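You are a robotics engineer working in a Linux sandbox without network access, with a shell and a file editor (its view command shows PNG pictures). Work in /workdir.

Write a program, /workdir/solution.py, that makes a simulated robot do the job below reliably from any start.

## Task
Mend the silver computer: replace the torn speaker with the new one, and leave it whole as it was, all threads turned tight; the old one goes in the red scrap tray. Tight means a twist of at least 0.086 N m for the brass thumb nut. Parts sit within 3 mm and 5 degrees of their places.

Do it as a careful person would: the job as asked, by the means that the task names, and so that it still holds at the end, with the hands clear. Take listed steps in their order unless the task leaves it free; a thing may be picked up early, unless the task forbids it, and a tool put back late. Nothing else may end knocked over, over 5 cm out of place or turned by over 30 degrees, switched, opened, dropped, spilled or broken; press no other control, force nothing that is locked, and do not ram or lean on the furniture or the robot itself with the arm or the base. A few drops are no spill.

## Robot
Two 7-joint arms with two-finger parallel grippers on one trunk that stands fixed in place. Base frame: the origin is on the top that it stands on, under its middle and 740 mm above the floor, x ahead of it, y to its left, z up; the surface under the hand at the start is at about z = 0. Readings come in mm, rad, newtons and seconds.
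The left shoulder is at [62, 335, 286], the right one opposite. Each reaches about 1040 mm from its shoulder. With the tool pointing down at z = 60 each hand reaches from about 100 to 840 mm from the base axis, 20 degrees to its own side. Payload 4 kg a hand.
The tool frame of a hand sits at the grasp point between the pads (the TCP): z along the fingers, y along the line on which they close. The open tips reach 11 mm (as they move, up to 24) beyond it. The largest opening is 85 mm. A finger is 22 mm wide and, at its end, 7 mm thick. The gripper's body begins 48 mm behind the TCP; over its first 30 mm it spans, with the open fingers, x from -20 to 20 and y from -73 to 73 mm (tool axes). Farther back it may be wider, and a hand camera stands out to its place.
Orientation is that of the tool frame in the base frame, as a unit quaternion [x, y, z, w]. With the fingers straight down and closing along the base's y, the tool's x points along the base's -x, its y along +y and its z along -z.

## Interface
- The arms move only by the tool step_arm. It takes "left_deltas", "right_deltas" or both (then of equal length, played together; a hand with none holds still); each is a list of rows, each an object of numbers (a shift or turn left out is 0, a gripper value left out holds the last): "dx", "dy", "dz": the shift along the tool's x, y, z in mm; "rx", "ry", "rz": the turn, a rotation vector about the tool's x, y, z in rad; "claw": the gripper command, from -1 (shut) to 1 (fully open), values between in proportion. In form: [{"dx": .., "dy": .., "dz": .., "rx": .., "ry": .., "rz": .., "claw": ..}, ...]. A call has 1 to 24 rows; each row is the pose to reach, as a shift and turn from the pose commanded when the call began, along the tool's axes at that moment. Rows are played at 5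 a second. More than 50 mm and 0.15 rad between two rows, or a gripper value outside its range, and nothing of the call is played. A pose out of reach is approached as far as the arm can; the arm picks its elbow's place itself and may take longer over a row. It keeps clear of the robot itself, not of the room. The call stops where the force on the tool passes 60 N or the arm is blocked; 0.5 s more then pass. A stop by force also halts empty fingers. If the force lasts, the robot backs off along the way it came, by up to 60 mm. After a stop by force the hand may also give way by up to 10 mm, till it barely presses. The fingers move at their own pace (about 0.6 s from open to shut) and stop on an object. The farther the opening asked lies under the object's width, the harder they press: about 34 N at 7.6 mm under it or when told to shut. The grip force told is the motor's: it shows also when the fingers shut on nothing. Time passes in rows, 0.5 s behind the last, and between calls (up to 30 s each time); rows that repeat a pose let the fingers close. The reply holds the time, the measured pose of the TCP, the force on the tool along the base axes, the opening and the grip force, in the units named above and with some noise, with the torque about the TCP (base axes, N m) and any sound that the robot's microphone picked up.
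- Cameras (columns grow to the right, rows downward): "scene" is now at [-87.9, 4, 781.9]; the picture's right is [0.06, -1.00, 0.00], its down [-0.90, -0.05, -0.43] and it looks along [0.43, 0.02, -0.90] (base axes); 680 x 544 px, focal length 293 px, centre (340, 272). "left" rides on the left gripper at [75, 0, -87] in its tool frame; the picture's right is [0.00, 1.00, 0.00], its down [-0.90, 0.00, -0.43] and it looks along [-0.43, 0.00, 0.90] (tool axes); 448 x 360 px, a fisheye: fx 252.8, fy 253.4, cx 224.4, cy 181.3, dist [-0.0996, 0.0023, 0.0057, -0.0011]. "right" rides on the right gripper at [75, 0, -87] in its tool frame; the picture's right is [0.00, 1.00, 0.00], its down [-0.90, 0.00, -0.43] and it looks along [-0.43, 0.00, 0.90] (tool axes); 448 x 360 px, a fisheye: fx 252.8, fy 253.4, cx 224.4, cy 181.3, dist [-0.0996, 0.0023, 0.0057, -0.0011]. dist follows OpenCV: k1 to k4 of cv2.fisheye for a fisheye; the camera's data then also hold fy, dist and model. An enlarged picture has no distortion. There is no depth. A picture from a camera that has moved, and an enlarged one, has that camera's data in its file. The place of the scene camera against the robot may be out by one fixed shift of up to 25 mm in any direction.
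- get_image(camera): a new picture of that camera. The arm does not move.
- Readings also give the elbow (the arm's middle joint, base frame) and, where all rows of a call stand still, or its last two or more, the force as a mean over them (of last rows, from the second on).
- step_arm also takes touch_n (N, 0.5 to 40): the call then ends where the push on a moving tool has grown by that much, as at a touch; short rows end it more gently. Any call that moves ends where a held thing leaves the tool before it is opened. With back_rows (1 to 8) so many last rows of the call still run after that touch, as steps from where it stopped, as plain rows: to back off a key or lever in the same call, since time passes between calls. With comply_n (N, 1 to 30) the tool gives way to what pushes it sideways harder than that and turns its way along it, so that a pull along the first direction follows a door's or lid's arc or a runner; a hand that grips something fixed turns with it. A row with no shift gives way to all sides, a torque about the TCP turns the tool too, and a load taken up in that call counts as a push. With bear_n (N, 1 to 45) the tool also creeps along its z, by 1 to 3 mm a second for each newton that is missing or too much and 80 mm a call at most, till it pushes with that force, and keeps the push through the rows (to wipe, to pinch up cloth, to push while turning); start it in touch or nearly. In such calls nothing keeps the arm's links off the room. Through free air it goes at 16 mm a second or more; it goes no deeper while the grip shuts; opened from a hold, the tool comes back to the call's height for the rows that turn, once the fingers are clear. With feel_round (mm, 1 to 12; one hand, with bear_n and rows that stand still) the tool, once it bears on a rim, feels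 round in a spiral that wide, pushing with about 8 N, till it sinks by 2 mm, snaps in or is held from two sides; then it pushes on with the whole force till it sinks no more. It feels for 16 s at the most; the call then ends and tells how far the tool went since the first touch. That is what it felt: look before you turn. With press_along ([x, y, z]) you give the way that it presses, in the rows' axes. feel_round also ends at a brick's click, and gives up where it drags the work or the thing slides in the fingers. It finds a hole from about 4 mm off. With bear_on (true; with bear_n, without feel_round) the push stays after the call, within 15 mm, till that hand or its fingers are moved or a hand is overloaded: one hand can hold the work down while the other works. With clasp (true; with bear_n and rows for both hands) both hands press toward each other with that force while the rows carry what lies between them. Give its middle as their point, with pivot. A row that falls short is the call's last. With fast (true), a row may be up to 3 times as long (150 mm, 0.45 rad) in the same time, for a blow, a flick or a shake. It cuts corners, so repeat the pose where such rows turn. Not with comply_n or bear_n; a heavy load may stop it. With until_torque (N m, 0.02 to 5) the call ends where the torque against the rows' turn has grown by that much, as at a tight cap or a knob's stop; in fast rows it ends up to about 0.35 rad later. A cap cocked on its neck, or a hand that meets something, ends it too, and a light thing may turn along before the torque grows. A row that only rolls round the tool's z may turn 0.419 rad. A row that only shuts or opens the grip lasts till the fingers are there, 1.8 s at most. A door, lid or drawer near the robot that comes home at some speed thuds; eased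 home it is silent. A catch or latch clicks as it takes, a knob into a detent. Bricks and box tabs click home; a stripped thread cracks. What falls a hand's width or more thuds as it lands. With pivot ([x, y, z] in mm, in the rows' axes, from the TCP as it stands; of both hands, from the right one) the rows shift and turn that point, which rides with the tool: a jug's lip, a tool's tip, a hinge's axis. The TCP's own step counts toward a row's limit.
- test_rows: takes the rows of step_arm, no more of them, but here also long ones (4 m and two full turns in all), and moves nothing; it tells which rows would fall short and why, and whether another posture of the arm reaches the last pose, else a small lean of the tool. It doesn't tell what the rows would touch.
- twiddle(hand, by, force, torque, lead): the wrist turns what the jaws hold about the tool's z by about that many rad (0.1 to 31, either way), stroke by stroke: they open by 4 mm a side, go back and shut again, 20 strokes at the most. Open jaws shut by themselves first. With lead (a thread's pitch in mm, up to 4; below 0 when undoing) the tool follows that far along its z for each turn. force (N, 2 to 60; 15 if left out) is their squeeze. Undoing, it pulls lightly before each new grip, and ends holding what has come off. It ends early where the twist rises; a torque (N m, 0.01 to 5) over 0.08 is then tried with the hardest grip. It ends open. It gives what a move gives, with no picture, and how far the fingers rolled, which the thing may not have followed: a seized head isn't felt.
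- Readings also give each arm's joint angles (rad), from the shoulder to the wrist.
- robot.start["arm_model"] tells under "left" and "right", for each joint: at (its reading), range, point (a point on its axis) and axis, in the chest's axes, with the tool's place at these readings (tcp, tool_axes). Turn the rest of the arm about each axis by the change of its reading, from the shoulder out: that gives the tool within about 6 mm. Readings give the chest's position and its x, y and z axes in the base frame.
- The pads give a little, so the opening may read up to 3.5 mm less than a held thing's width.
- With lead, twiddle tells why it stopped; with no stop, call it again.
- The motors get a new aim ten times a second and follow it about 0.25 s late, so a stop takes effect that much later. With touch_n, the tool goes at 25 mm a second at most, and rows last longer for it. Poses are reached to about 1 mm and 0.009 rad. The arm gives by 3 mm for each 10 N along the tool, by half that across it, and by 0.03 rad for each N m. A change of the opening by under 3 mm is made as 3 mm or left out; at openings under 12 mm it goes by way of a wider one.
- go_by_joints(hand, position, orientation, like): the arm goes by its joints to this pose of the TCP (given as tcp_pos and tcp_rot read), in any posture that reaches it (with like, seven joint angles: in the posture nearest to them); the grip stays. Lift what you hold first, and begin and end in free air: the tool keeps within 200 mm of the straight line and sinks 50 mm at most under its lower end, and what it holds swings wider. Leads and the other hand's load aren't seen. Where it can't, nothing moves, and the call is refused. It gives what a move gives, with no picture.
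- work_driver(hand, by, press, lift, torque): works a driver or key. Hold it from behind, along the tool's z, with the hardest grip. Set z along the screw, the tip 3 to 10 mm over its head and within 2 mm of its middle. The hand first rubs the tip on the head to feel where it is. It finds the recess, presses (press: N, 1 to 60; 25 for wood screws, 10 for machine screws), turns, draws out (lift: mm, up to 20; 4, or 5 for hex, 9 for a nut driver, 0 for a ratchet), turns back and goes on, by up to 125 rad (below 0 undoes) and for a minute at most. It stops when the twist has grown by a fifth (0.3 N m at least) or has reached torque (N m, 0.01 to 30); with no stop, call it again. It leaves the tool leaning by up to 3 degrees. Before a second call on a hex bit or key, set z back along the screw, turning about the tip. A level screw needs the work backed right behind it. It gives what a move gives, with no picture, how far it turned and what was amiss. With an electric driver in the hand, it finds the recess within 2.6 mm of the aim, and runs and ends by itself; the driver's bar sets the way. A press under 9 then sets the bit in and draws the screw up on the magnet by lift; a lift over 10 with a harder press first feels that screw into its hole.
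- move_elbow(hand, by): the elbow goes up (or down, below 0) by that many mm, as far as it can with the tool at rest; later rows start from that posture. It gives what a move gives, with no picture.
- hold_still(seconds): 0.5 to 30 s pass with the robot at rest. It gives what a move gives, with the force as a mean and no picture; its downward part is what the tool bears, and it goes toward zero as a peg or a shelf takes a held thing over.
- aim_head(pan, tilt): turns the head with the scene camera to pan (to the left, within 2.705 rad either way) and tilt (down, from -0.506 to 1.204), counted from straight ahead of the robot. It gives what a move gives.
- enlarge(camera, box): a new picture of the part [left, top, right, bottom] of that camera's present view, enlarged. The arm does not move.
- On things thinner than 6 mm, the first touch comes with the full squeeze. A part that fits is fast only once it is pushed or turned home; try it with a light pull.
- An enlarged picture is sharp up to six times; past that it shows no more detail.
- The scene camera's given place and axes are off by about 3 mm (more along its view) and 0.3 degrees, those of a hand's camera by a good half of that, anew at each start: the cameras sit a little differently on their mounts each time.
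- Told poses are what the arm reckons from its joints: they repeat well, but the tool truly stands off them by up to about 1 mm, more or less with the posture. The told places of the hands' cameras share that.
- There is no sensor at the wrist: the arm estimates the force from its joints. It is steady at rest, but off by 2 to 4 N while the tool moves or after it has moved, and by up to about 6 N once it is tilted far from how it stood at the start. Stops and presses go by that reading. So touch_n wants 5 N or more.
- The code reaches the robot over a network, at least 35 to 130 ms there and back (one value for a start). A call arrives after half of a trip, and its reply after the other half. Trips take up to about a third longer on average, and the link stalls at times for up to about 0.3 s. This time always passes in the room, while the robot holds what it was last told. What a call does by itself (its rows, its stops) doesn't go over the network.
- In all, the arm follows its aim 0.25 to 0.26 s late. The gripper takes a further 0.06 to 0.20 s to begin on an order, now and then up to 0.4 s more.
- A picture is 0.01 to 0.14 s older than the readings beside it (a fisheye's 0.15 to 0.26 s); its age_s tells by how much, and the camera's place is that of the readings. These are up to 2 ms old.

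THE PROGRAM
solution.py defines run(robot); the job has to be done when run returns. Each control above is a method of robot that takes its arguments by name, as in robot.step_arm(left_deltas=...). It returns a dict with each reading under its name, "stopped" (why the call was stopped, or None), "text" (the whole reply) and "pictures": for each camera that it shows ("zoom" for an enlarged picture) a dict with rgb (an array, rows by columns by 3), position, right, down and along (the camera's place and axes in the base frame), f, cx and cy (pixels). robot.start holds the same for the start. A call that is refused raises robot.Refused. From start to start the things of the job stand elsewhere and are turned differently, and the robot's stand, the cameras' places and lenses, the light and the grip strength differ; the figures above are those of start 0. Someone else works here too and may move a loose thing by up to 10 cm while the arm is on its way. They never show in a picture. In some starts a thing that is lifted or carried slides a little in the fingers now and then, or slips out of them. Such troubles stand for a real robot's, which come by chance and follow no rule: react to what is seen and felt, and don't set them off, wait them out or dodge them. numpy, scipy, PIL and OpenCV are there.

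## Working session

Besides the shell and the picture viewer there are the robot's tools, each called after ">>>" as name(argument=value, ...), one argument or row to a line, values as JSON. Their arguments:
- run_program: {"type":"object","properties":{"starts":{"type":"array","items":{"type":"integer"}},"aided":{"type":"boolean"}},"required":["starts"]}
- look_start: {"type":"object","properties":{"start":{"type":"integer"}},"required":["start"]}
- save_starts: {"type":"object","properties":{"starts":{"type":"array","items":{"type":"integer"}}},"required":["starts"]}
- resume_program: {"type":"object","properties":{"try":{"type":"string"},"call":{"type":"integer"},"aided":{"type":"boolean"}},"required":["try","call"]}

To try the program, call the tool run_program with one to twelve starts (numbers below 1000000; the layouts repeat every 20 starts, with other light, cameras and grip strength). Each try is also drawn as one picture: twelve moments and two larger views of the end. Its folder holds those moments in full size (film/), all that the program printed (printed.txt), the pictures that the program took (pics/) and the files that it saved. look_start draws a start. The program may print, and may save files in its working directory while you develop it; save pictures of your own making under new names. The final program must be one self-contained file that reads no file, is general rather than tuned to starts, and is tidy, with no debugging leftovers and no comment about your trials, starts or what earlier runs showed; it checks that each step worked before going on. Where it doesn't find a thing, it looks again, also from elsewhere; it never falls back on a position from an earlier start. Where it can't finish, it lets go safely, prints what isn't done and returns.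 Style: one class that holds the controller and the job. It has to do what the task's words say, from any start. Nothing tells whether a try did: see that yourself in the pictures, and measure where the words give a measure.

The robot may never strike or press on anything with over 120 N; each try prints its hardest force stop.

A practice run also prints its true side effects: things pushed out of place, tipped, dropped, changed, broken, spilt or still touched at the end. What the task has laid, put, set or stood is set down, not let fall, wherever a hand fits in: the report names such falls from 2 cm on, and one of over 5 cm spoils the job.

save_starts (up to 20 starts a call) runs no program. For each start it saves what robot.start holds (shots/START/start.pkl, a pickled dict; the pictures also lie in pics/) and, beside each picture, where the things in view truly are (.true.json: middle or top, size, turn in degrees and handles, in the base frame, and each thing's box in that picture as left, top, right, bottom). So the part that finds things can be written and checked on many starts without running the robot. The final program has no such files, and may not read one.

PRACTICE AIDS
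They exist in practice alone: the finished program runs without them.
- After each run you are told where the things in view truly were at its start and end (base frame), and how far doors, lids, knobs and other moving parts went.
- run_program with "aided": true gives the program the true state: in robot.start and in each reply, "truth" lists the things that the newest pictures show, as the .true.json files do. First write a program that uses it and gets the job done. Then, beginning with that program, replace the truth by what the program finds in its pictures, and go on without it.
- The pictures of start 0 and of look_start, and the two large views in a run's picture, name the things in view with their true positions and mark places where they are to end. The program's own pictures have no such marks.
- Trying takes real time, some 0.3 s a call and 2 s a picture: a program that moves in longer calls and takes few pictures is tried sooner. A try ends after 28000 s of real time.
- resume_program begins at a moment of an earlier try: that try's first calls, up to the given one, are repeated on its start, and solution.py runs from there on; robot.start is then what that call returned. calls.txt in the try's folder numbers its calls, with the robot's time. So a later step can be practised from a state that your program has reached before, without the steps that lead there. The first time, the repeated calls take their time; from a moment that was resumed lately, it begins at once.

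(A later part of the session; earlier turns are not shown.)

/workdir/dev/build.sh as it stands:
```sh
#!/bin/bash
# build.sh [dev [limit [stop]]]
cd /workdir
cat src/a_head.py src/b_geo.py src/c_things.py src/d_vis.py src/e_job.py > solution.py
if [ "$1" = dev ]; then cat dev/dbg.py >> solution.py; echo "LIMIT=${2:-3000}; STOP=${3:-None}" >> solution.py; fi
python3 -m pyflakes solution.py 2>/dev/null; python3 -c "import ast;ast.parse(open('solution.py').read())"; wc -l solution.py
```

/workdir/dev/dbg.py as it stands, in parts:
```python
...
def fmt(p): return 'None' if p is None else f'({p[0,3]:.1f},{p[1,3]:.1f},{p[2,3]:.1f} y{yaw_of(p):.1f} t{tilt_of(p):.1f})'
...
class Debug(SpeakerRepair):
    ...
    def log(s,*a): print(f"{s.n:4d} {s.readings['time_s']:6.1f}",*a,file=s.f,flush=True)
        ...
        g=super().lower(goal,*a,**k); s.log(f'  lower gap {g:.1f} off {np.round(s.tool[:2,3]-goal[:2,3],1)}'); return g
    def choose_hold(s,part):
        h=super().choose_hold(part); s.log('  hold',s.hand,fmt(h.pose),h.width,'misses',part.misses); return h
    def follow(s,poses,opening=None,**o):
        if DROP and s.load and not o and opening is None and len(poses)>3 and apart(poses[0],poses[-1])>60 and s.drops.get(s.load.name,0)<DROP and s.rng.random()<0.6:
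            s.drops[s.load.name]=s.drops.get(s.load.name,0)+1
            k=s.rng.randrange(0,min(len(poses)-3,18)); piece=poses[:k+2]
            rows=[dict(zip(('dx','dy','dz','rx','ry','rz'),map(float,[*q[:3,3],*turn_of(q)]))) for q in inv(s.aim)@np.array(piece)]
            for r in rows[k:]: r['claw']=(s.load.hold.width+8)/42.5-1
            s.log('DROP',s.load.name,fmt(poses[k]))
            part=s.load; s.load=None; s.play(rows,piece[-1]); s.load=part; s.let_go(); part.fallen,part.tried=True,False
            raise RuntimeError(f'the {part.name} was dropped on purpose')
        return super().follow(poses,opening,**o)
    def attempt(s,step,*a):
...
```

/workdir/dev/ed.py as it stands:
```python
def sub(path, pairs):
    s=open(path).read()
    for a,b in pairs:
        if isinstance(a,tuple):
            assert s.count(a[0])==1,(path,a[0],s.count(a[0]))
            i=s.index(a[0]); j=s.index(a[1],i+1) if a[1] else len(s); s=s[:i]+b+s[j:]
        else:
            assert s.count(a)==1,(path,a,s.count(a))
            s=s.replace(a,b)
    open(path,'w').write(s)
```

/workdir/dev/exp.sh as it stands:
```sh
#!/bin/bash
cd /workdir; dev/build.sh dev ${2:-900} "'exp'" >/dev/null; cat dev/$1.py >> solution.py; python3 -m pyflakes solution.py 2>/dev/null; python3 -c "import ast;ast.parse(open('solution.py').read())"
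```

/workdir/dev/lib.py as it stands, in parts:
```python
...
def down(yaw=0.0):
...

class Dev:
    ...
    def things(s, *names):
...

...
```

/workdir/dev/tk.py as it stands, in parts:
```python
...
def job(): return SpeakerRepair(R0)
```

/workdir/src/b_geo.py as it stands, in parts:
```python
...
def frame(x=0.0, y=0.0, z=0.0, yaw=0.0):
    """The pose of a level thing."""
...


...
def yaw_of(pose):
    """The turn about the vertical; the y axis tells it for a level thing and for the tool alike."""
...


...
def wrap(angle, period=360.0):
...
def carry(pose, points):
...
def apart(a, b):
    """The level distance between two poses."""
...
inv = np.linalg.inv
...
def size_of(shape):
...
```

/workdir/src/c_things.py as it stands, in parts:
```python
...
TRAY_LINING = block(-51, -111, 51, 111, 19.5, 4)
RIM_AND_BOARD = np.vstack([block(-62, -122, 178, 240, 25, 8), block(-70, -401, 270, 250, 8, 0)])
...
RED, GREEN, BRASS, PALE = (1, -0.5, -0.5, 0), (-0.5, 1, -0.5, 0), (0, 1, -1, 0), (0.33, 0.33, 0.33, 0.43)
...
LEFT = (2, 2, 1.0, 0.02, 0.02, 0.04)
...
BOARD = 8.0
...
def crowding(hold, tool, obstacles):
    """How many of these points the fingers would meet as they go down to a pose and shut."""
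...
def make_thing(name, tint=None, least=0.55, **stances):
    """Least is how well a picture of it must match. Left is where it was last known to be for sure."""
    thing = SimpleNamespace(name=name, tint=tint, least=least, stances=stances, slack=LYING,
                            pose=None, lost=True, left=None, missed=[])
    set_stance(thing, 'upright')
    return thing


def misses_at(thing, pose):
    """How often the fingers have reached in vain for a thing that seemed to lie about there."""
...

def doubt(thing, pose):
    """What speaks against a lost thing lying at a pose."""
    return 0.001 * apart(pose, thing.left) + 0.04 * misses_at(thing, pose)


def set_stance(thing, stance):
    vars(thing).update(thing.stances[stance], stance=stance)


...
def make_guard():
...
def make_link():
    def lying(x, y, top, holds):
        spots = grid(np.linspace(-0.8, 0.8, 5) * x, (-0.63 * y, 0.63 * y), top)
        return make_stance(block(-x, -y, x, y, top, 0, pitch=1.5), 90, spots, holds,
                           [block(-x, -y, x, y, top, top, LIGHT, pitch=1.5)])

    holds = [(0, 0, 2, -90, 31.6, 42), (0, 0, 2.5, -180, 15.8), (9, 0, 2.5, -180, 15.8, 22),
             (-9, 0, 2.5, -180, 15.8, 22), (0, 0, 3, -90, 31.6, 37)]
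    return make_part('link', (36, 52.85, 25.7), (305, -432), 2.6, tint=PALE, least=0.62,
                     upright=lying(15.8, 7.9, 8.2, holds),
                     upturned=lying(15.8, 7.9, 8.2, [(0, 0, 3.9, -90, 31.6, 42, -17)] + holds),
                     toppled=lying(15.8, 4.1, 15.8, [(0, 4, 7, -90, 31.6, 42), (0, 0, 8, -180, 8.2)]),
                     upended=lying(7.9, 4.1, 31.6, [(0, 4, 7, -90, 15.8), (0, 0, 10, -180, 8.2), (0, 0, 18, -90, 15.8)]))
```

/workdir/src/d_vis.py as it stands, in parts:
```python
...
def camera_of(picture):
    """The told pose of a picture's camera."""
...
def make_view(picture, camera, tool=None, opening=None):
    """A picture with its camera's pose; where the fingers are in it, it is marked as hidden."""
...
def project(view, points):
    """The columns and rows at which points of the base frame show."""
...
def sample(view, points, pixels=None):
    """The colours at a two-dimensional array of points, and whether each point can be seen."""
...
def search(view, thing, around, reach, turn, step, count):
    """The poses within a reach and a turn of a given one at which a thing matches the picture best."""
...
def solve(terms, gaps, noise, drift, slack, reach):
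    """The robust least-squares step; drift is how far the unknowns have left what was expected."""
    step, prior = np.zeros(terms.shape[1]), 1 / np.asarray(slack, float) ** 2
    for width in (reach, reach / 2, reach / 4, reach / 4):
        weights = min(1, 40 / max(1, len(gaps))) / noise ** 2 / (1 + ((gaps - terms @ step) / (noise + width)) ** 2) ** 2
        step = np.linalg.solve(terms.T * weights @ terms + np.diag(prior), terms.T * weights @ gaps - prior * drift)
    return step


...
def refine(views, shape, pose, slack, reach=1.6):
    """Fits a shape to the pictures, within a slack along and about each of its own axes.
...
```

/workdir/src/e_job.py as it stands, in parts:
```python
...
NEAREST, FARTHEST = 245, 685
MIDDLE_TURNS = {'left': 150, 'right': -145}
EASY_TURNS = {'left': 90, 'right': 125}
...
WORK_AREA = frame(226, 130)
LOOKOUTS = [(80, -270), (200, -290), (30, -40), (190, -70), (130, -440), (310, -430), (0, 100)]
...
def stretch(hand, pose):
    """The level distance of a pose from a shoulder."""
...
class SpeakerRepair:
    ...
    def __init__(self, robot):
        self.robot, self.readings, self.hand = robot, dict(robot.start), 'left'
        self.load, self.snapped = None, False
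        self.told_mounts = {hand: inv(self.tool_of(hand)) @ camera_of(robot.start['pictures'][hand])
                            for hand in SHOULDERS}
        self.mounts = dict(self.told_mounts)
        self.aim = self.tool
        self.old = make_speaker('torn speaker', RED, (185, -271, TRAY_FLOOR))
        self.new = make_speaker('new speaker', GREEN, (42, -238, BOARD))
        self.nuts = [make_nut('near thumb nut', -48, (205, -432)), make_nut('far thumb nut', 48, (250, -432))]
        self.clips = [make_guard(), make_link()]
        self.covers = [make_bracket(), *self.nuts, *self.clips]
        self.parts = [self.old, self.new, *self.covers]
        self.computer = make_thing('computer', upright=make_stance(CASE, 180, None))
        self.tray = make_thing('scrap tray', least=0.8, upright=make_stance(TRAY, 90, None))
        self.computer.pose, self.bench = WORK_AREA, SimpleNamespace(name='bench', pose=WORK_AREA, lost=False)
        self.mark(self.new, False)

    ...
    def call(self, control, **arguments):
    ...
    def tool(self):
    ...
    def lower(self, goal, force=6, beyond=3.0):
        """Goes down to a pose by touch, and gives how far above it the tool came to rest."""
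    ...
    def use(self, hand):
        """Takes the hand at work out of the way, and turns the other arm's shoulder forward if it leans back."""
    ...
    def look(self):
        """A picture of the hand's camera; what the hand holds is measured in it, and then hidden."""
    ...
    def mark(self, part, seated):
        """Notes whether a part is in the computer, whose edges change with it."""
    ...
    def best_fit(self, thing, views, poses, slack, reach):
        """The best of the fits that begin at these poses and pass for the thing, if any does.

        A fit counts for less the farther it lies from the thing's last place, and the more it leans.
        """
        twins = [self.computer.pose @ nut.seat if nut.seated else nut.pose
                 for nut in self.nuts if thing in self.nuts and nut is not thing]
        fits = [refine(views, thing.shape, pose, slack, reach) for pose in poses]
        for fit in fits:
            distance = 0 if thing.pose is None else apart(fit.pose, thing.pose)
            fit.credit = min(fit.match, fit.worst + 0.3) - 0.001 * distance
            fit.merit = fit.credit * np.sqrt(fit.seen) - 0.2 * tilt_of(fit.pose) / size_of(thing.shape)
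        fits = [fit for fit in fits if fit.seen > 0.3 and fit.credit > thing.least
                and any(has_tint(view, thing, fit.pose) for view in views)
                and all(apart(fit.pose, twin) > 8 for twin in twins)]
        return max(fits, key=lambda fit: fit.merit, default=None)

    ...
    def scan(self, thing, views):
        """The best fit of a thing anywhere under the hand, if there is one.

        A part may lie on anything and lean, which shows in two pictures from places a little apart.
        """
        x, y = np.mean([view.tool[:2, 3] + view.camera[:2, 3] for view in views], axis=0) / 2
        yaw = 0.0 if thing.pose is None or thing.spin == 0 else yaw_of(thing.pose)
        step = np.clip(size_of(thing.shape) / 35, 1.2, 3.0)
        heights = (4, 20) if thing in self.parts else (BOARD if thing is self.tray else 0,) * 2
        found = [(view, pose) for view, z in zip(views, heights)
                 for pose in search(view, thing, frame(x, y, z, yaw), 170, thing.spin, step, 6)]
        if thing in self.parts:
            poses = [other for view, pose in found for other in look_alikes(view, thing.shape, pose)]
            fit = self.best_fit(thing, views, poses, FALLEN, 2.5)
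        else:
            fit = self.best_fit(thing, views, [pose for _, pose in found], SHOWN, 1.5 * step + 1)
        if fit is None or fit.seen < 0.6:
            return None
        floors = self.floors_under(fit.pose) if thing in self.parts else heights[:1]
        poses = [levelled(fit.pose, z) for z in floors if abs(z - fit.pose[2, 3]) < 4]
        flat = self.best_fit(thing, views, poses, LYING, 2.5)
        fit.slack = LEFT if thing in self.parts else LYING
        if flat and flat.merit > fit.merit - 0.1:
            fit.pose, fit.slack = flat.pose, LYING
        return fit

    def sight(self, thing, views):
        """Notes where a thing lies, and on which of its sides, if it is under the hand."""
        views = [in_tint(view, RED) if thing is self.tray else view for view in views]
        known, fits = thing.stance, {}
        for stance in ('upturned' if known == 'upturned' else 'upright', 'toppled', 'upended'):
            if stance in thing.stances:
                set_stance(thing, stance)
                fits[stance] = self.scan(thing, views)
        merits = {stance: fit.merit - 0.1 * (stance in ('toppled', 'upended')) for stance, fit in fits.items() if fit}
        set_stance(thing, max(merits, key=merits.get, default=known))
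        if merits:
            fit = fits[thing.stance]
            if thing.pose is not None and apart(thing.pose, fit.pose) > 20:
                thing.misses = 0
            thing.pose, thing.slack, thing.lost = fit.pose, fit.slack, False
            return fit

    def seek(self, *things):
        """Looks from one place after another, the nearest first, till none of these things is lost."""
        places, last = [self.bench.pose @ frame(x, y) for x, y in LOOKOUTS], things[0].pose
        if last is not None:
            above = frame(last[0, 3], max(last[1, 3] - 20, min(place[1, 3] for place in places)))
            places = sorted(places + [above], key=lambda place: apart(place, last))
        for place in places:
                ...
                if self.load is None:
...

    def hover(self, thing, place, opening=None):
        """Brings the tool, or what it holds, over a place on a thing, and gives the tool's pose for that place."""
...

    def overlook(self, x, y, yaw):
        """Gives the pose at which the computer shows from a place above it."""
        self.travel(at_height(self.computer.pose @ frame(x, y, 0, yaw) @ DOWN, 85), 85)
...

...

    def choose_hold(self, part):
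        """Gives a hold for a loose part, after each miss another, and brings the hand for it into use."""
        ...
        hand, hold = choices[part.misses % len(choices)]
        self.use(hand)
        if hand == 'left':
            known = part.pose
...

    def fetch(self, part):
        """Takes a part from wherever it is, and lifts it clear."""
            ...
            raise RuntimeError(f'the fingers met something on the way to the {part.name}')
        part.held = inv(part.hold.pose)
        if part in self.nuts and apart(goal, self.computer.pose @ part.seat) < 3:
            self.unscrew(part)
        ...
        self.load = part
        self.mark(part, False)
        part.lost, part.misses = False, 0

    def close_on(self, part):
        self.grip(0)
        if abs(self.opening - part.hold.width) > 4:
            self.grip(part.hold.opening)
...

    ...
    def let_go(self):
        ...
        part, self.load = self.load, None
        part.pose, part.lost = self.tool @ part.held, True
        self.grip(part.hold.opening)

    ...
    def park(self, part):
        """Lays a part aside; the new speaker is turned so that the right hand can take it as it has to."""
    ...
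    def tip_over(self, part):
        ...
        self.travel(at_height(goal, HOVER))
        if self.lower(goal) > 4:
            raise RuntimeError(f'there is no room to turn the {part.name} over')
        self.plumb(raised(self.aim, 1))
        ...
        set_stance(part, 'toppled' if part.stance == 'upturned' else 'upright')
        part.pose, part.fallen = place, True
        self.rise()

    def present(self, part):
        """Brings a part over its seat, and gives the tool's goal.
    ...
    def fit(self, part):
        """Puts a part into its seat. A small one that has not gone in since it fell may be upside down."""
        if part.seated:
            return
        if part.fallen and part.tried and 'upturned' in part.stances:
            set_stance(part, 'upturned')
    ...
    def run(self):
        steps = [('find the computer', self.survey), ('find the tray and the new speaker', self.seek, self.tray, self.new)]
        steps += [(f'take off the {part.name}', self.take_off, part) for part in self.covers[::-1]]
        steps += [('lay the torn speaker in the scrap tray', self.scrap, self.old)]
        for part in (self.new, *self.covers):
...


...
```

```bash
cd /workdir && python3 - <<'E'
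exec(open('dev/ed.py').read())
sub('src/c_things.py',[
("Left is where it was last known to be for sure.","Its anchor is where it was last known to be for sure."),
("lost=True, left=None, missed=[])","lost=True, anchor=None, missed=[])"),
(('def doubt(','def set_stance('),'''def doubt(thing, pose):
    """What speaks against a lost thing lying at a pose."""
    if not thing.lost or thing.anchor is None:
        return 0
    return 0.001 * apart(pose, thing.anchor) + 0.04 * misses_at(thing, pose)


'''),
])
sub('src/e_job.py',[
("""        self.clips = [make_guard(), make_link()]
""","""        self.link, self.label = make_link(), None
        self.clips = [make_guard(), self.link]
"""),
("""        self.computer.pose, self.bench = WORK_AREA, SimpleNamespace(name='bench', pose=WORK_AREA, lost=False)
""","""        self.bench = SimpleNamespace(name='bench', pose=WORK_AREA, anchor=None, lost=False)
        self.computer.anchor = WORK_AREA
"""),
("""        A fit counts for less the farther it lies from the thing's last place, and the more it leans.
""","""        A fit counts for less the more it leans.
"""),
("""            distance = 0 if thing.pose is None else apart(fit.pose, thing.pose)
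            fit.credit = min(fit.match, fit.worst + 0.3) - 0.001 * distance
""","""            fit.credit = min(fit.match, fit.worst + 0.3) - doubt(thing, fit.pose)
"""),
(("        x, y = np.mean([view.tool[:2, 3] + view.camera","        if thing in self.parts:\n            poses = [other"),
"""        areas = [(*np.mean([view.tool[:2, 3] + view.camera[:2, 3] for view in views], axis=0) / 2, 170, 6)]
        if thing in self.parts and thing.anchor is not None:
            areas.append((*thing.anchor[:2, 3], 60, 3))
        yaw = 0.0 if thing.anchor is None or thing.spin == 0 else yaw_of(thing.anchor)
        step = np.clip(size_of(thing.shape) / 35, 1.2, 3.0)
        heights = (4, 20) if thing in self.parts else (BOARD if thing is self.tray else 0,) * 2
        found = [(view, pose) for view, z in zip(views, heights) for x, y, reach, count in areas
                 for pose in search(view, thing, frame(x, y, z, yaw), reach, thing.spin, step, count)]
"""),
("""            if thing.pose is not None and apart(thing.pose, fit.pose) > 20:
                thing.misses = 0
            thing.pose, thing.slack, thing.lost = fit.pose, fit.slack, False
""","""            thing.pose, thing.slack, thing.lost = fit.pose, fit.slack, False
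            if thing.anchor is None:
                thing.anchor = fit.pose
"""),
("for x, y in LOOKOUTS], things[0].pose","for x, y in LOOKOUTS], things[0].anchor"),
("""    def overlook(self, x, y, yaw):
""",'''    def face_of_link(self):
        """The link's upper face in an enlarged picture, laid flat along its axes."""
        view, top, half = self.look(), self.link.spots[0][2], np.array([45, 36])
        middle = np.clip(project(view, carry(self.link.pose, (0, 0, top))), half, view.hidden.shape[::-1] - half)
        box = np.concatenate([middle - half, middle + half]).astype(int).tolist()
        picture = self.call('enlarge', camera=self.hand, box=box)['pictures']['zoom']
        zoom = make_view(picture, view.camera @ inv(camera_of(view.picture)) @ camera_of(picture))
        pose = refine([zoom], self.link.shape, self.link.pose, LEFT).pose
        x, y = np.meshgrid(np.linspace(-14, 14, 113), np.linspace(-6, 6, 49))
        return sample(zoom, carry(pose, np.dstack([x, y, np.full_like(x, top)])))[0] / zoom.white

    def reread_link(self):
        """Tells by the label or the contacts which way the link lies, and gives whether that was believed."""
        link, face = self.link, self.face_of_link()
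        direct, reverse = (cv2.matchTemplate(face[::way, ::way].mean(axis=2), self.label, cv2.TM_CCOEFF_NORMED).max()
                           for way in (1, -1))
        believed, labelled = link.stance, max(direct, reverse) > 0.45
        if not labelled and np.mean(np.log(face + 0.12) @ BRASS[:3] > 0.15) < 0.1:
            raise RuntimeError('what was taken for the link has neither its label nor its contacts')
        set_stance(link, 'upright' if labelled else 'upturned')
        if labelled and reverse > direct:
            link.pose = link.pose @ frame(yaw=180)
            return False
        return link.stance == believed

    def overlook(self, x, y, yaw):
'''),
(("    def choose_hold(self, part):","        self.use(hand)\n        if hand == 'left':"),'''    def obstacles_to(self, part):
        """Points on the upper edges of everything that may stand beside a loose part."""
        others = [other for other in self.parts if other is not part and not other.seated]
        return np.vstack([carry(self.bench.pose, RIM_AND_BOARD[:, :3]), carry(self.tray.pose, TRAY_LINING[:, :3])]
                         + [carry(thing.pose, thing.shape[:, :3]) for thing in (self.computer, self.tray, *others)])

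    def choose_hold(self, part, misses):
        """Gives a hold for a loose part, and brings the hand for it into use.

        Holds with room for the fingers come first, if need be a little aside; after each miss comes another.
        """
        obstacles, roomy, tight = self.obstacles_to(part), [], []
        for hold in part.holds:
            poses = [hold.pose @ frame(x=aside) for aside in (0, -5, 5)]
            crowds = [crowding(hold, part.pose @ pose, obstacles) for pose in poses]
            pose = poses[np.argmin(crowds)]
            goal = part.pose @ pose
            hand = 'left' if stretch('right', goal) < NEAREST and stretch('left', goal) < FARTHEST else 'right'
            awkward = abs(wrap(yaw_of(goal) - MIDDLE_TURNS[hand])) > EASY_TURNS[hand]
            if hold is not part.holds[0] or (hand == 'right' and not awkward):
                choice = SimpleNamespace(**{**vars(hold), 'pose': pose @ frame(yaw=180 * awkward)})
                (tight if min(crowds) else roomy).append((hand, choice))
        hand, hold = (roomy + tight)[misses % len(roomy + tight)]
'''),
(("    def fetch(self, part):","        part.held = inv(part.hold.pose)\n        if part in self.nuts and apart"),'''    def reach_for(self, part):
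        """Brings the open fingers over a loose part, and gives the tool's goal."""
        self.seek(part)
        misses = misses_at(part, part.pose)
        part.missed.append((part.stance, part.pose))
        for _ in range(2):
            part.hold = self.choose_hold(part, misses)
            goal = self.hover(part, part.hold.pose, part.hold.opening)
            if part is not self.link or part.stance in ('toppled', 'upended') or self.reread_link():
                break
        return goal, min(3, misses)

    def fetch(self, part):
        """Takes a part from wherever it is, and lifts it clear."""
        if self.load is part:
            return
        if part.seated:
            part.hold = part.holds[0]
            goal, deeper = self.hover(self.computer, part.seat @ part.hold.pose, part.hold.opening), 0
            part.pose = self.computer.pose @ part.seat
            if part is self.link and self.label is None:
                self.label = self.face_of_link().mean(axis=2)[6:-6, 6:-6]
        else:
            goal, deeper = self.reach_for(part)
        if self.lower(goal, beyond=deeper) > 2.5:
            raise RuntimeError(f'the fingers met something on the way to the {part.name}')
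'''),
("""        self.mark(part, False)
        part.lost, part.misses = False, 0
""","""        self.mark(part, False)
        part.lost, part.missed = False, []
"""),
("        if abs(self.opening - part.hold.width) > 4:","        if not -4 < self.opening - part.hold.width < 2:"),
("""        part.pose, part.lost = self.tool @ part.held, True
""","""        part.pose = part.anchor = self.tool @ part.held
        part.lost = True
"""),
("        if self.lower(goal) > 4:\n            raise RuntimeError(f'there is no room","        if self.lower(goal) > 8:\n            raise RuntimeError(f'there is no room"),
("        part.pose, part.fallen = place, True\n","        part.pose = part.anchor = place\n        part.fallen = True\n"),
("""A small one that has not gone in since it fell may be upside down.""","""A nut that has not gone on since it fell may be upside down."""),
("if part.fallen and part.tried and 'upturned' in part.stances:","if part in self.nuts and part.fallen and part.tried:"),
])
E
grep -n "part.lost" src/e_job.py; grep -n "\.pose is\|misses" src/e_job.py
```

```text
227:        part.lost = fit.match < 0.45
228:        if not part.lost:
474:        part.lost, part.missed = False, []
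504:        part.lost = True
527:        return (self.hand == 'right' and not part.lost and np.all(np.abs(off[:3, 3]) < [6, 3, 3.5])
665:            part.pose, part.lost = self.computer.pose @ part.seat, False
701:                    part.lost |= part in self.parts and not part.seated and part is not self.load
274:        if self.tray.pose is not None and np.all(np.abs((inv(self.tray.pose) @ pose)[:2, 3]) < [54, 114]):
416:    def choose_hold(self, part, misses):
432:        hand, hold = (roomy + tight)[misses % len(roomy + tight)]
444:        misses = misses_at(part, part.pose)
447:            part.hold = self.choose_hold(part, misses)
451:        return goal, min(3, misses)
```

```bash
cd /workdir && python3 - <<'E'
exec(open('dev/ed.py').read())
sub('dev/dbg.py',[
(("    def choose_hold(s,part):","    def follow("),'''    def choose_hold(s,part,misses):
        h=super().choose_hold(part,misses); s.log('  hold',s.hand,fmt(h.pose),h.width,'misses',misses,'crowd',crowding(h,part.pose@h.pose,s.obstacles_to(part))); return h
    def face_of_link(s):
        f=super().face_of_link(); cv2.imwrite(f'face{s.vn:03d}.png',np.clip(f[...,::-1]*220,0,255).astype(np.uint8))
        if s.label is not None: s.log('  label',[round(float(cv2.matchTemplate(f[::w,::w].mean(axis=2),s.label,cv2.TM_CCOEFF_NORMED).max()),2) for w in (1,-1)],'brass',round(float(np.mean(np.log(f+0.12)@BRASS[:3]>0.15)),2))
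        return f
'''),
])
E
cat > dev/e16.py <<'E'

def exp(d):
    global DROP
    link,guard,nut=d.clips[1],d.clips[0],d.nuts[1]
    def go(step,*a):
        if not d.attempt(step,*a): raise SystemExit
    def ferry(part):
        d.present(part); d.park(part)
    go(d.survey); go(d.seek,d.tray,d.new)
    DROP=1
    go(d.take_off,link); go(d.take_off,guard); go(d.take_off,nut)
    for k in range(2):
        d.drops={}
        go(ferry,link); go(ferry,nut)
    DROP=0
    go(d.fit,nut); go(d.tighten,nut); go(d.fit,guard); go(d.fit,link)
    go(d.clear_hands); print('finished')
E
dev/exp.sh e16 2700; awk 'length>120{print FILENAME": "FNR}' src/*; cat > dev/t12.py <<'E'
exec(open('/workdir/dev/tk.py').read())
j=job(); j.computer.pose=j.bench.pose=frame(201,130); j.tray.pose=j.bench.pose@frame(185,-271,8)
for p in j.parts: j.mark(p,False); p.pose=j.bench.pose@p.park
j.use=lambda h:None
for p in j.parts[1:]:
    print(p.name,[crowding(h,p.pose@h.pose,j.obstacles_to(p)) for h in p.holds])
n=j.nuts[0]
for dx in (43.4,40,30):
    n.pose=j.tray.pose@frame(dx,20,4)
    print(dx,[(fmt(h.pose),crowding(h,n.pose@h.pose,j.obstacles_to(n))) for h in [j.choose_hold(n,k) for k in range(3)]])
E
python3 dev/t12.py
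```

```text
src/c_things.py: 173
src/d_vis.py: 184
src/e_job.py: 712
new speaker [np.int64(0), np.int64(0), np.int64(0), np.int64(0), np.int64(0)]
bracket [np.int64(0), np.int64(0), np.int64(0), np.int64(0), np.int64(0)]
near thumb nut [np.int64(0), np.int64(0), np.int64(0), np.int64(0), np.int64(0)]
far thumb nut [np.int64(0), np.int64(0), np.int64(0), np.int64(0), np.int64(0)]
guard [np.int64(0), np.int64(0), np.int64(0), np.int64(0)]
link [np.int64(0), np.int64(0), np.int64(0), np.int64(0), np.int64(0)]
43.4 [('(0.00,-5.00,26.21 yaw -90.00 tilt 0.00)', np.int64(25)), ('(-5.00,-0.00,27.51 yaw -180.00 tilt 0.00)', np.int64(8)), ('(0.00,-5.00,27.51 yaw -90.00 tilt 0.00)', np.int64(25))]
40 [('(0.00,-5.00,26.21 yaw -90.00 tilt 0.00)', np.int64(25)), ('(-5.00,-0.00,27.51 yaw -180.00 tilt 0.00)', np.int64(10)), ('(0.00,-5.00,27.51 yaw -90.00 tilt 0.00)', np.int64(25))]
30 [('(0.00,0.00,26.21 yaw -90.00 tilt 0.00)', np.int64(12)), ('(5.00,0.00,27.51 yaw -180.00 tilt 0.00)', np.int64(10)), ('(0.00,0.00,27.51 yaw -90.00 tilt 0.00)', np.int64(12))]
```

```bash
cd /workdir && python3 - <<'E'
exec(open('dev/ed.py').read())
sub('src/e_job.py',[
("        obstacles, roomy, tight = self.obstacles_to(part), [], []\n","        obstacles, choices = self.obstacles_to(part), []\n"),
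("""                (tight if min(crowds) else roomy).append((hand, choice))
        hand, hold = (roomy + tight)[misses % len(roomy + tight)]
""","""                choices.append((min(crowds), hand, choice))
        _, hand, hold = sorted(choices, key=lambda choice: choice[0])[misses % len(choices)]
"""),
("""        steps = [('find the computer', self.survey), ('find the tray and the new speaker', self.seek, self.tray, self.new)]
""","""        steps = [('find the computer', self.survey),
                 ('find the tray and the new speaker', self.seek, self.tray, self.new)]
"""),
])
sub('src/d_vis.py',[
("""        weights = min(1, 40 / max(1, len(gaps))) / noise ** 2 / (1 + ((gaps - terms @ step) / (noise + width)) ** 2) ** 2
""","""        misfit = (gaps - terms @ step) / (noise + width)
        weights = min(1, 40 / max(1, len(gaps))) / (noise * (1 + misfit ** 2)) ** 2
""")])
sub('src/c_things.py',[
("""                     upended=lying(7.9, 4.1, 31.6, [(0, 4, 7, -90, 15.8), (0, 0, 10, -180, 8.2), (0, 0, 18, -90, 15.8)]))""",
"""                     upended=lying(7.9, 4.1, 31.6, [(0, 4, 7, -90, 15.8), (0, 0, 10, -180, 8.2),
                                                    (0, 0, 18, -90, 15.8)]))""")])
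E
sed -i 's/^n=j.nuts\[0\]/n=j.nuts[0]; j.old.pose=frame(900,900)/' dev/t12.py; python3 dev/t12.py | tail -3; dev/exp.sh e16 2700; awk 'length>120{print FILENAME": "FNR}' src/*
```

```text
43.4 [('(-5.00,-0.00,27.51 yaw -180.00 tilt 0.00)', np.int64(0)), ('(3.54,3.54,27.51 yaw -135.00 tilt 0.00)', np.int64(13)), ('(3.54,-3.54,27.51 yaw -45.00 tilt 0.00)', np.int64(13))]
40 [('(-5.00,-0.00,27.51 yaw -180.00 tilt 0.00)', np.int64(0)), ('(-3.54,-3.54,27.51 yaw -135.00 tilt 0.00)', np.int64(12)), ('(-3.54,3.54,27.51 yaw -45.00 tilt 0.00)', np.int64(12))]
30 [('(0.00,0.00,27.51 yaw -180.00 tilt 0.00)', np.int64(0)), ('(-3.54,-3.54,27.51 yaw -135.00 tilt 0.00)', np.int64(0)), ('(-3.54,3.54,27.51 yaw -45.00 tilt 0.00)', np.int64(0))]
```

>>> run_program(
  starts=[60,62,63,66,69,70,73,76],
  aided=true,
)

```text
start 60: the program ran to its end; ended at 851 s after 336 calls; force stops 0; side effects: none; picture: runs/026_start60/film.png
truly, at the start (base frame, mm): new speaker middle [220.0, -143.0, 14.0], turned -144.0 degrees; speaker bracket middle [251.0, 130.0, 30.0], turned -90.0 degrees; brass thumb nut middle [203.0, 130.0, 33.0], turned -90.0 degrees; brass thumb nut middle [299.0, 130.0, 33.0], turned -90.0 degrees; green speaker guard middle [266.0, 61.0, 23.0], turned -90.0 degrees; white speaker link middle [287.0, 183.0, 30.0], turned -90.0 degrees; torn speaker middle [253.0, 115.0, 20.0], turned -90.0 degrees; red scrap tray top [436.0, -141.0, 12.0], turned -90.0 degrees; speaker leaflet middle [630.0, 207.0, 133.0], turned -89.0 degrees; red scrap tray middle [436.0, -141.0, 18.0], turned -90.0 degrees; silver computer middle [309.0, 189.0, 22.0], turned -90.0 degrees; repair work board middle [351.0, 159.0, 4.0], turned -90.0 degrees
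truly, at the end (base frame, mm): new speaker middle [221.0, -143.0, 14.0], turned -144.0 degrees; speaker bracket middle [251.0, 130.0, 30.0], turned -90.0 degrees; brass thumb nut middle [204.0, 130.0, 33.0], turned -90.0 degrees; brass thumb nut middle [300.0, 130.0, 33.0], turned 124.0 degrees; green speaker guard middle [267.0, 61.0, 23.0], turned -90.0 degrees; white speaker link middle [288.0, 183.0, 30.0], turned -90.0 degrees; torn speaker middle [254.0, 114.0, 20.0], turned -90.0 degrees; red scrap tray top [436.0, -141.0, 12.0], turned -90.0 degrees; red scrap tray middle [436.0, -141.0, 18.0], turned -90.0 degrees; purple cloth middle [375.0, 710.0, 14.0], its own corners [[257.0, 761.0, 12.0], [280.0, 652.0, 1.0], [426.0, 612.0, 1.0], [464.0, 821.0, 1.0]], 34% lying open
Trouble: the guard was dropped on purpose.
Trouble: the far thumb nut was dropped on purpose.
Trouble: the link was dropped on purpose.
Trouble: the link is not where it was.
Trouble: the far thumb nut was dropped on purpose.
Trouble: the link was dropped on purpose.
finished
calls 336 real 1171

start 62: the program ran to its end; ended at 532 s after 211 calls; force stops 0; side effects: none; picture: runs/026_start62/film.png
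truly, at the start (base frame, mm): new speaker middle [240.0, -178.0, 14.0], turned 48.0 degrees; speaker bracket middle [251.0, 130.0, 30.0], turned -90.0 degrees; brass thumb nut middle [203.0, 130.0, 33.0], turned -90.0 degrees; brass thumb nut middle [299.0, 130.0, 33.0], turned -90.0 degrees; green speaker guard middle [266.0, 61.0, 23.0], turned -90.0 degrees; white speaker link middle [287.0, 183.0, 30.0], turned -90.0 degrees; torn speaker middle [253.0, 115.0, 20.0], turned -90.0 degrees; red scrap tray top [436.0, -141.0, 12.0], turned -90.0 degrees; red scrap tray middle [436.0, -141.0, 18.0], turned -90.0 degrees; speaker leaflet middle [625.0, 197.0, 133.0], turned -89.0 degrees; silver computer middle [309.0, 189.0, 22.0], turned -90.0 degrees; repair work board middle [351.0, 159.0, 4.0], turned -90.0 degrees
truly, at the end (base frame, mm): new speaker middle [240.0, -178.0, 14.0], turned 48.0 degrees; speaker bracket middle [251.0, 130.0, 31.0], turned -90.0 degrees; brass thumb nut middle [203.0, 130.0, 33.0], turned -90.0 degrees; brass thumb nut middle [290.0, 109.0, 22.0], turned -89.0 degrees; green speaker guard middle [586.0, -235.0, 6.0], turned -90.0 degrees; white speaker link middle [556.0, -301.0, 4.0], turned -90.0 degrees; torn speaker middle [253.0, 115.0, 20.0], turned -90.0 degrees; red scrap tray top [436.0, -141.0, 12.0], turned -90.0 degrees; repair work board middle [351.0, 159.0, 4.0], turned -90.0 degrees; silver computer middle [309.0, 189.0, 22.0], turned -90.0 degrees; red scrap tray middle [436.0, -141.0, 18.0], turned -90.0 degrees; speaker leaflet middle [625.0, 197.0, 133.0], turned -89.0 degrees; purple cloth middle [375.0, 710.0, 14.0], its own corners [[258.0, 761.0, 12.0], [280.0, 651.0, 1.0], [426.0, 612.0, 1.0],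 [464.0, 821.0, 1.0]], 34% lying open
Trouble: the link was dropped on purpose.
Trouble: the far thumb nut was dropped on purpose.
Trouble: the fingers met something on the way to the far thumb nut.
Trouble: the far thumb nut is not where it was.
Trouble: the fingers met something on the way to the far thumb nut.
Trouble: the far thumb nut is not where it was.
Trouble: the fingers met something on the way to the far thumb nut.
Trouble: the fingers met something on the way to the far thumb nut.
Trouble: the fingers met something on the way to the far thumb nut.
Trouble: the fingers met something on the way to the far thumb nut.
Trouble: the fingers met something on the way to the far thumb nut.
Trouble: the fingers met something on the way to the far thumb nut.
Trouble: the far thumb nut is not where it was.
calls 211 real 1045

start 63: the program ran to its end; ended at 845 s after 363 calls; force stops 0; side effects: none; picture: runs/026_start63/film.png
truly, at the start (base frame, mm): new speaker middle [213.0, -72.0, 14.0], turned -125.0 degrees; speaker bracket middle [251.0, 180.0, 30.0], turned -90.0 degrees; brass thumb nut middle [203.0, 180.0, 33.0], turned -90.0 degrees; brass thumb nut middle [299.0, 180.0, 33.0], turned -90.0 degrees; green speaker guard middle [266.0, 111.0, 23.0], turned -90.0 degrees; white speaker link middle [287.0, 233.0, 30.0], turned -90.0 degrees; torn speaker middle [252.0, 165.0, 20.0], turned -90.0 degrees; red scrap tray top [436.0, -91.0, 12.0], turned -90.0 degrees; red scrap tray middle [436.0, -91.0, 18.0], turned -90.0 degrees; silver computer middle [309.0, 239.0, 22.0], turned -90.0 degrees; speaker leaflet middle [629.0, 231.0, 133.0], turned -90.0 degrees; repair work board middle [351.0, 209.0, 4.0], turned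 -90.0 degrees
truly, at the end (base frame, mm): new speaker middle [213.0, -72.0, 14.0], turned -125.0 degrees; speaker bracket middle [251.0, 180.0, 30.0], turned -90.0 degrees; brass thumb nut middle [204.0, 180.0, 33.0], turned -90.0 degrees; brass thumb nut middle [300.0, 181.0, 33.0], turned 142.0 degrees; green speaker guard middle [267.0, 111.0, 23.0], turned -90.0 degrees; white speaker link middle [288.0, 233.0, 30.0], turned -90.0 degrees; torn speaker middle [254.0, 165.0, 20.0], turned -90.0 degrees; red scrap tray top [436.0, -91.0, 12.0], turned -90.0 degrees; red scrap tray middle [436.0, -91.0, 18.0], turned -90.0 degrees; purple cloth middle [375.0, 760.0, 14.0], its own corners [[257.0, 811.0, 12.0], [280.0, 702.0, 1.0], [426.0, 662.0, 1.0], [464.0, 871.0, 1.0]], 34% lying open; silver computer middle [310.0, 240.0, 22.0], turned -90.0 degrees
Trouble: the link was dropped on purpose.
Trouble: the guard was dropped on purpose.
Trouble: the link was dropped on purpose.
Trouble: the far thumb nut was dropped on purpose.
Trouble: the link is not where it was.
Trouble: the link was dropped on purpose.
finished
calls 363 real 1159

start 66: the program ran to its end; ended at 650 s after 222 calls; force stops 0; side effects: none; picture: runs/026_start66/film.png
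truly, at the start (base frame, mm): new speaker middle [198.0, -134.0, 14.0], turned -71.0 degrees; speaker bracket middle [251.0, 130.0, 30.0], turned -90.0 degrees; brass thumb nut middle [203.0, 130.0, 33.0], turned -90.0 degrees; brass thumb nut middle [299.0, 130.0, 33.0], turned -90.0 degrees; green speaker guard middle [266.0, 61.0, 23.0], turned -90.0 degrees; white speaker link middle [287.0, 183.0, 30.0], turned -90.0 degrees; torn speaker middle [253.0, 115.0, 20.0], turned -90.0 degrees; red scrap tray top [436.0, -141.0, 12.0], turned -90.0 degrees; red scrap tray middle [436.0, -141.0, 18.0], turned -90.0 degrees; speaker leaflet middle [617.0, 170.0, 133.0], turned -90.0 degrees; silver computer middle [309.0, 189.0, 22.0], turned -90.0 degrees; repair work board middle [351.0, 159.0, 4.0], turned -90.0 degrees
truly, at the end (base frame, mm): new speaker middle [198.0, -134.0, 14.0], turned -71.0 degrees; speaker bracket middle [250.0, 131.0, 31.0], turned -90.0 degrees; brass thumb nut middle [203.0, 130.0, 33.0], turned -90.0 degrees; brass thumb nut middle [501.0, -302.0, 5.0], turned -157.0 degrees; green speaker guard middle [587.0, -234.0, 6.0], turned -90.0 degrees; white speaker link middle [291.0, 153.0, 27.0], turned 93.0 degrees; torn speaker middle [253.0, 115.0, 20.0], turned -90.0 degrees; red scrap tray top [436.0, -141.0, 12.0], turned -90.0 degrees; silver computer middle [309.0, 189.0, 22.0], turned -90.0 degrees; repair work board middle [351.0, 159.0, 4.0], turned -90.0 degrees; red scrap tray middle [436.0, -141.0, 18.0], turned -90.0 degrees; speaker leaflet middle [617.0, 170.0, 133.0], turned -90.0 degrees; purple cloth middle [375.0, 710.0, 14.0], its own corners [[257.0, 761.0, 12.0], [280.0, 652.0, 1.0], [426.0, 612.0, 1.0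], [464.0, 821.0, 1.0]], 34% lying open
Trouble: the link was dropped on purpose.
Trouble: the far thumb nut was dropped on purpose.
Trouble: the link was dropped on purpose.
Trouble: the fingers met something on the way to the link.
Trouble: what was taken for the link has neither its label nor its contacts.
Trouble: the link is not where it was.
Trouble: the link is not where it was.
Trouble: the link is not where it was.
Trouble: the link is not where it was.
Trouble: the link is not where it was.
Trouble: what was taken for the link has neither its label nor its contacts.
Trouble: the fingers met something on the way to the link.
Trouble: what was taken for the link has neither its label nor its contacts.
Trouble: the link is not where it was.
calls 222 real 1249

start 69: the program ran to its end; ended at 888 s after 368 calls; force stops 0; side effects: none; picture: runs/026_start69/film.png
truly, at the start (base frame, mm): new speaker middle [267.0, -129.0, 14.0], turned -99.0 degrees; speaker bracket middle [251.0, 130.0, 30.0], turned -90.0 degrees; brass thumb nut middle [203.0, 130.0, 33.0], turned -90.0 degrees; brass thumb nut middle [299.0, 130.0, 33.0], turned -90.0 degrees; green speaker guard middle [266.0, 61.0, 23.0], turned -90.0 degrees; white speaker link middle [287.0, 183.0, 30.0], turned -90.0 degrees; torn speaker middle [253.0, 115.0, 20.0], turned -90.0 degrees; red scrap tray top [436.0, -141.0, 12.0], turned -90.0 degrees; red scrap tray middle [436.0, -141.0, 18.0], turned -90.0 degrees; speaker leaflet middle [622.0, 167.0, 133.0], turned -90.0 degrees; silver computer middle [309.0, 189.0, 22.0], turned -90.0 degrees; repair work board middle [351.0, 159.0, 4.0], turned -90.0 degrees
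truly, at the end (base frame, mm): new speaker middle [267.0, -129.0, 14.0], turned -99.0 degrees; speaker bracket middle [251.0, 130.0, 30.0], turned -90.0 degrees; brass thumb nut middle [203.0, 130.0, 33.0], turned -90.0 degrees; brass thumb nut middle [299.0, 130.0, 33.0], turned 125.0 degrees; green speaker guard middle [266.0, 61.0, 23.0], turned -90.0 degrees; white speaker link middle [287.0, 183.0, 30.0], turned -90.0 degrees; torn speaker middle [253.0, 115.0, 20.0], turned -90.0 degrees; red scrap tray top [436.0, -141.0, 12.0], turned -90.0 degrees; red scrap tray middle [436.0, -141.0, 18.0], turned -90.0 degrees; purple cloth middle [375.0, 710.0, 14.0], its own corners [[257.0, 761.0, 12.0], [280.0, 652.0, 1.0], [426.0, 612.0, 1.0], [464.0, 821.0, 1.0]], 34% lying open; speaker leaflet middle [622.0, 167.0, 133.0], turned -90.0 degrees
Trouble: the link was dropped on purpose.
Trouble: the link is not where it was.
Trouble: the far thumb nut was dropped on purpose.
Trouble: the link was dropped on purpose.
Trouble: the far thumb nut was dropped on purpose.
Trouble: the link was dropped on purpose.
Trouble: the far thumb nut was dropped on purpose.
finished
calls 368 real 1258

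start 70: the program ran to its end; ended at 740 s after 340 calls; force stops 0; side effects: none; picture: runs/026_start70/film.png
truly, at the start (base frame, mm): new speaker middle [221.0, -160.0, 14.0], turned -17.0 degrees; speaker bracket middle [251.0, 130.0, 30.0], turned -90.0 degrees; brass thumb nut middle [203.0, 130.0, 33.0], turned -90.0 degrees; brass thumb nut middle [299.0, 130.0, 33.0], turned -90.0 degrees; green speaker guard middle [266.0, 61.0, 23.0], turned -90.0 degrees; white speaker link middle [287.0, 183.0, 30.0], turned -90.0 degrees; torn speaker middle [253.0, 115.0, 20.0], turned -90.0 degrees; red scrap tray top [436.0, -141.0, 12.0], turned -90.0 degrees; speaker leaflet middle [627.0, 190.0, 133.0], turned -89.0 degrees; silver computer middle [309.0, 189.0, 22.0], turned -90.0 degrees; repair work board middle [351.0, 159.0, 4.0], turned -90.0 degrees; red scrap tray middle [436.0, -141.0, 18.0], turned -90.0 degrees
truly, at the end (base frame, mm): new speaker middle [221.0, -160.0, 14.0], turned -17.0 degrees; speaker bracket middle [251.0, 130.0, 30.0], turned -90.0 degrees; brass thumb nut middle [204.0, 130.0, 33.0], turned -90.0 degrees; brass thumb nut middle [300.0, 131.0, 33.0], turned 144.0 degrees; green speaker guard middle [267.0, 62.0, 23.0], turned -90.0 degrees; white speaker link middle [288.0, 184.0, 30.0], turned -90.0 degrees; torn speaker middle [254.0, 115.0, 20.0], turned -90.0 degrees; red scrap tray top [436.0, -141.0, 12.0], turned -90.0 degrees; red scrap tray middle [436.0, -141.0, 18.0], turned -90.0 degrees; purple cloth middle [375.0, 710.0, 14.0], its own corners [[258.0, 761.0, 12.0], [280.0, 651.0, 1.0], [426.0, 612.0, 1.0], [464.0, 821.0, 1.0]], 34% lying open
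Trouble: the link was dropped on purpose.
Trouble: the far thumb nut was dropped on purpose.
Trouble: the link was dropped on purpose.
Trouble: the far thumb nut was dropped on purpose.
finished
calls 340 real 899

start 73: the program ran to its end; ended at 638 s after 226 calls; force stops 0; side effects: none; picture: runs/026_start73/film.png
truly, at the start (base frame, mm): new speaker middle [227.0, -131.0, 14.0], turned 49.0 degrees; speaker bracket middle [251.0, 130.0, 30.0], turned -90.0 degrees; brass thumb nut middle [203.0, 130.0, 33.0], turned -90.0 degrees; brass thumb nut middle [299.0, 130.0, 33.0], turned -90.0 degrees; green speaker guard middle [266.0, 61.0, 23.0], turned -90.0 degrees; white speaker link middle [287.0, 183.0, 30.0], turned -90.0 degrees; torn speaker middle [253.0, 115.0, 20.0], turned -90.0 degrees; red scrap tray top [436.0, -141.0, 12.0], turned -90.0 degrees; red scrap tray middle [436.0, -141.0, 18.0], turned -90.0 degrees; speaker leaflet middle [624.0, 77.0, 133.0], turned -91.0 degrees; silver computer middle [309.0, 189.0, 22.0], turned -90.0 degrees; repair work board middle [351.0, 159.0, 4.0], turned -90.0 degrees
truly, at the end (base frame, mm): new speaker middle [227.0, -131.0, 14.0], turned 49.0 degrees; speaker bracket middle [251.0, 130.0, 31.0], turned -90.0 degrees; brass thumb nut middle [203.0, 130.0, 33.0], turned -90.0 degrees; brass thumb nut middle [501.0, -302.0, 5.0], turned -157.0 degrees; green speaker guard middle [586.0, -237.0, 6.0], turned -90.0 degrees; white speaker link middle [367.0, -6.0, 16.0], turned -4.0 degrees; torn speaker middle [253.0, 114.0, 20.0], turned -90.0 degrees; red scrap tray top [436.0, -141.0, 12.0], turned -90.0 degrees; repair work board middle [351.0, 159.0,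 4.0], turned -90.0 degrees; silver computer middle [309.0, 189.0, 22.0], turned -90.0 degrees; red scrap tray middle [436.0, -141.0, 18.0], turned -90.0 degrees; speaker leaflet middle [631.0, 77.0, 133.0], turned -89.0 degrees; purple cloth middle [375.0, 710.0, 14.0], its own corners [[258.0, 761.0, 12.0], [280.0, 651.0, 1.0], [426.0, 612.0, 1.0], [464.0, 821.0, 1.0]], 34% lying open
Trouble: the far thumb nut slipped out of the fingers.
Trouble: the link was dropped on purpose.
Trouble: the fingers met something on the way to the link.
Trouble: the link is not where it was.
Trouble: what was taken for the link has neither its label nor its contacts.
Trouble: what was taken for the link has neither its label nor its contacts.
Trouble: the fingers met something on the way to the link.
Trouble: the fingers met something on the way to the link.
Trouble: what was taken for the link has neither its label nor its contacts.
Trouble: the fingers met something on the way to the link.
Trouble: what was taken for the link has neither its label nor its contacts.
Trouble: the fingers met something on the way to the link.
Trouble: what was taken for the link has neither its label nor its contacts.
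calls 226 real 1177

start 76: the program ran to its end; ended at 1055 s after 435 calls; force stops 0; side effects: none; picture: runs/026_start76/film.png
truly, at the start (base frame, mm): new speaker middle [244.0, -155.0, 14.0], turned 59.0 degrees; speaker bracket middle [251.0, 130.0, 30.0], turned -90.0 degrees; brass thumb nut middle [203.0, 130.0, 33.0], turned -90.0 degrees; brass thumb nut middle [299.0, 130.0, 33.0], turned -90.0 degrees; green speaker guard middle [266.0, 61.0, 23.0], turned -90.0 degrees; white speaker link middle [287.0, 183.0, 30.0], turned -90.0 degrees; torn speaker middle [253.0, 115.0, 20.0], turned -90.0 degrees; red scrap tray top [436.0, -141.0, 12.0], turned -90.0 degrees; red scrap tray middle [436.0, -141.0, 18.0], turned -90.0 degrees; speaker leaflet middle [627.0, 158.0, 133.0], turned -89.0 degrees; silver computer middle [309.0, 189.0, 22.0], turned -90.0 degrees; repair work board middle [351.0, 159.0, 4.0], turned -90.0 degrees
truly, at the end (base frame, mm): new speaker middle [244.0, -155.0, 14.0], turned 59.0 degrees; speaker bracket middle [251.0, 130.0, 30.0], turned -90.0 degrees; brass thumb nut middle [203.0, 130.0, 33.0], turned -90.0 degrees; brass thumb nut middle [299.0, 130.0, 33.0], turned 135.0 degrees; green speaker guard middle [266.0, 61.0, 23.0], turned -90.0 degrees; white speaker link middle [287.0, 183.0, 30.0], turned -90.0 degrees; torn speaker middle [253.0, 115.0, 20.0], turned -90.0 degrees; red scrap tray top [436.0, -141.0, 12.0], turned -90.0 degrees; red scrap tray middle [436.0, -141.0, 18.0], turned -90.0 degrees; purple cloth middle [375.0, 710.0, 14.0], its own corners [[258.0, 761.0, 12.0], [280.0, 651.0, 1.0], [426.0, 612.0, 1.0], [464.0, 821.0, 1.0]], 34% lying open; speaker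 leaflet middle [627.0, 158.0, 133.0], turned -89.0 degrees
Trouble: the link was dropped on purpose.
Trouble: what was taken for the link has neither its label nor its contacts.
Trouble: the link is not where it was.
Trouble: the guard slipped out of the fingers.
Trouble: the far thumb nut was dropped on purpose.
Trouble: the fingers did not close on the far thumb nut.
Trouble: the far thumb nut slipped out of the fingers.
Trouble: the link was dropped on purpose.
Trouble: the link slipped out of the fingers.
Trouble: the far thumb nut was dropped on purpose.
finished
calls 435 real 1380
```

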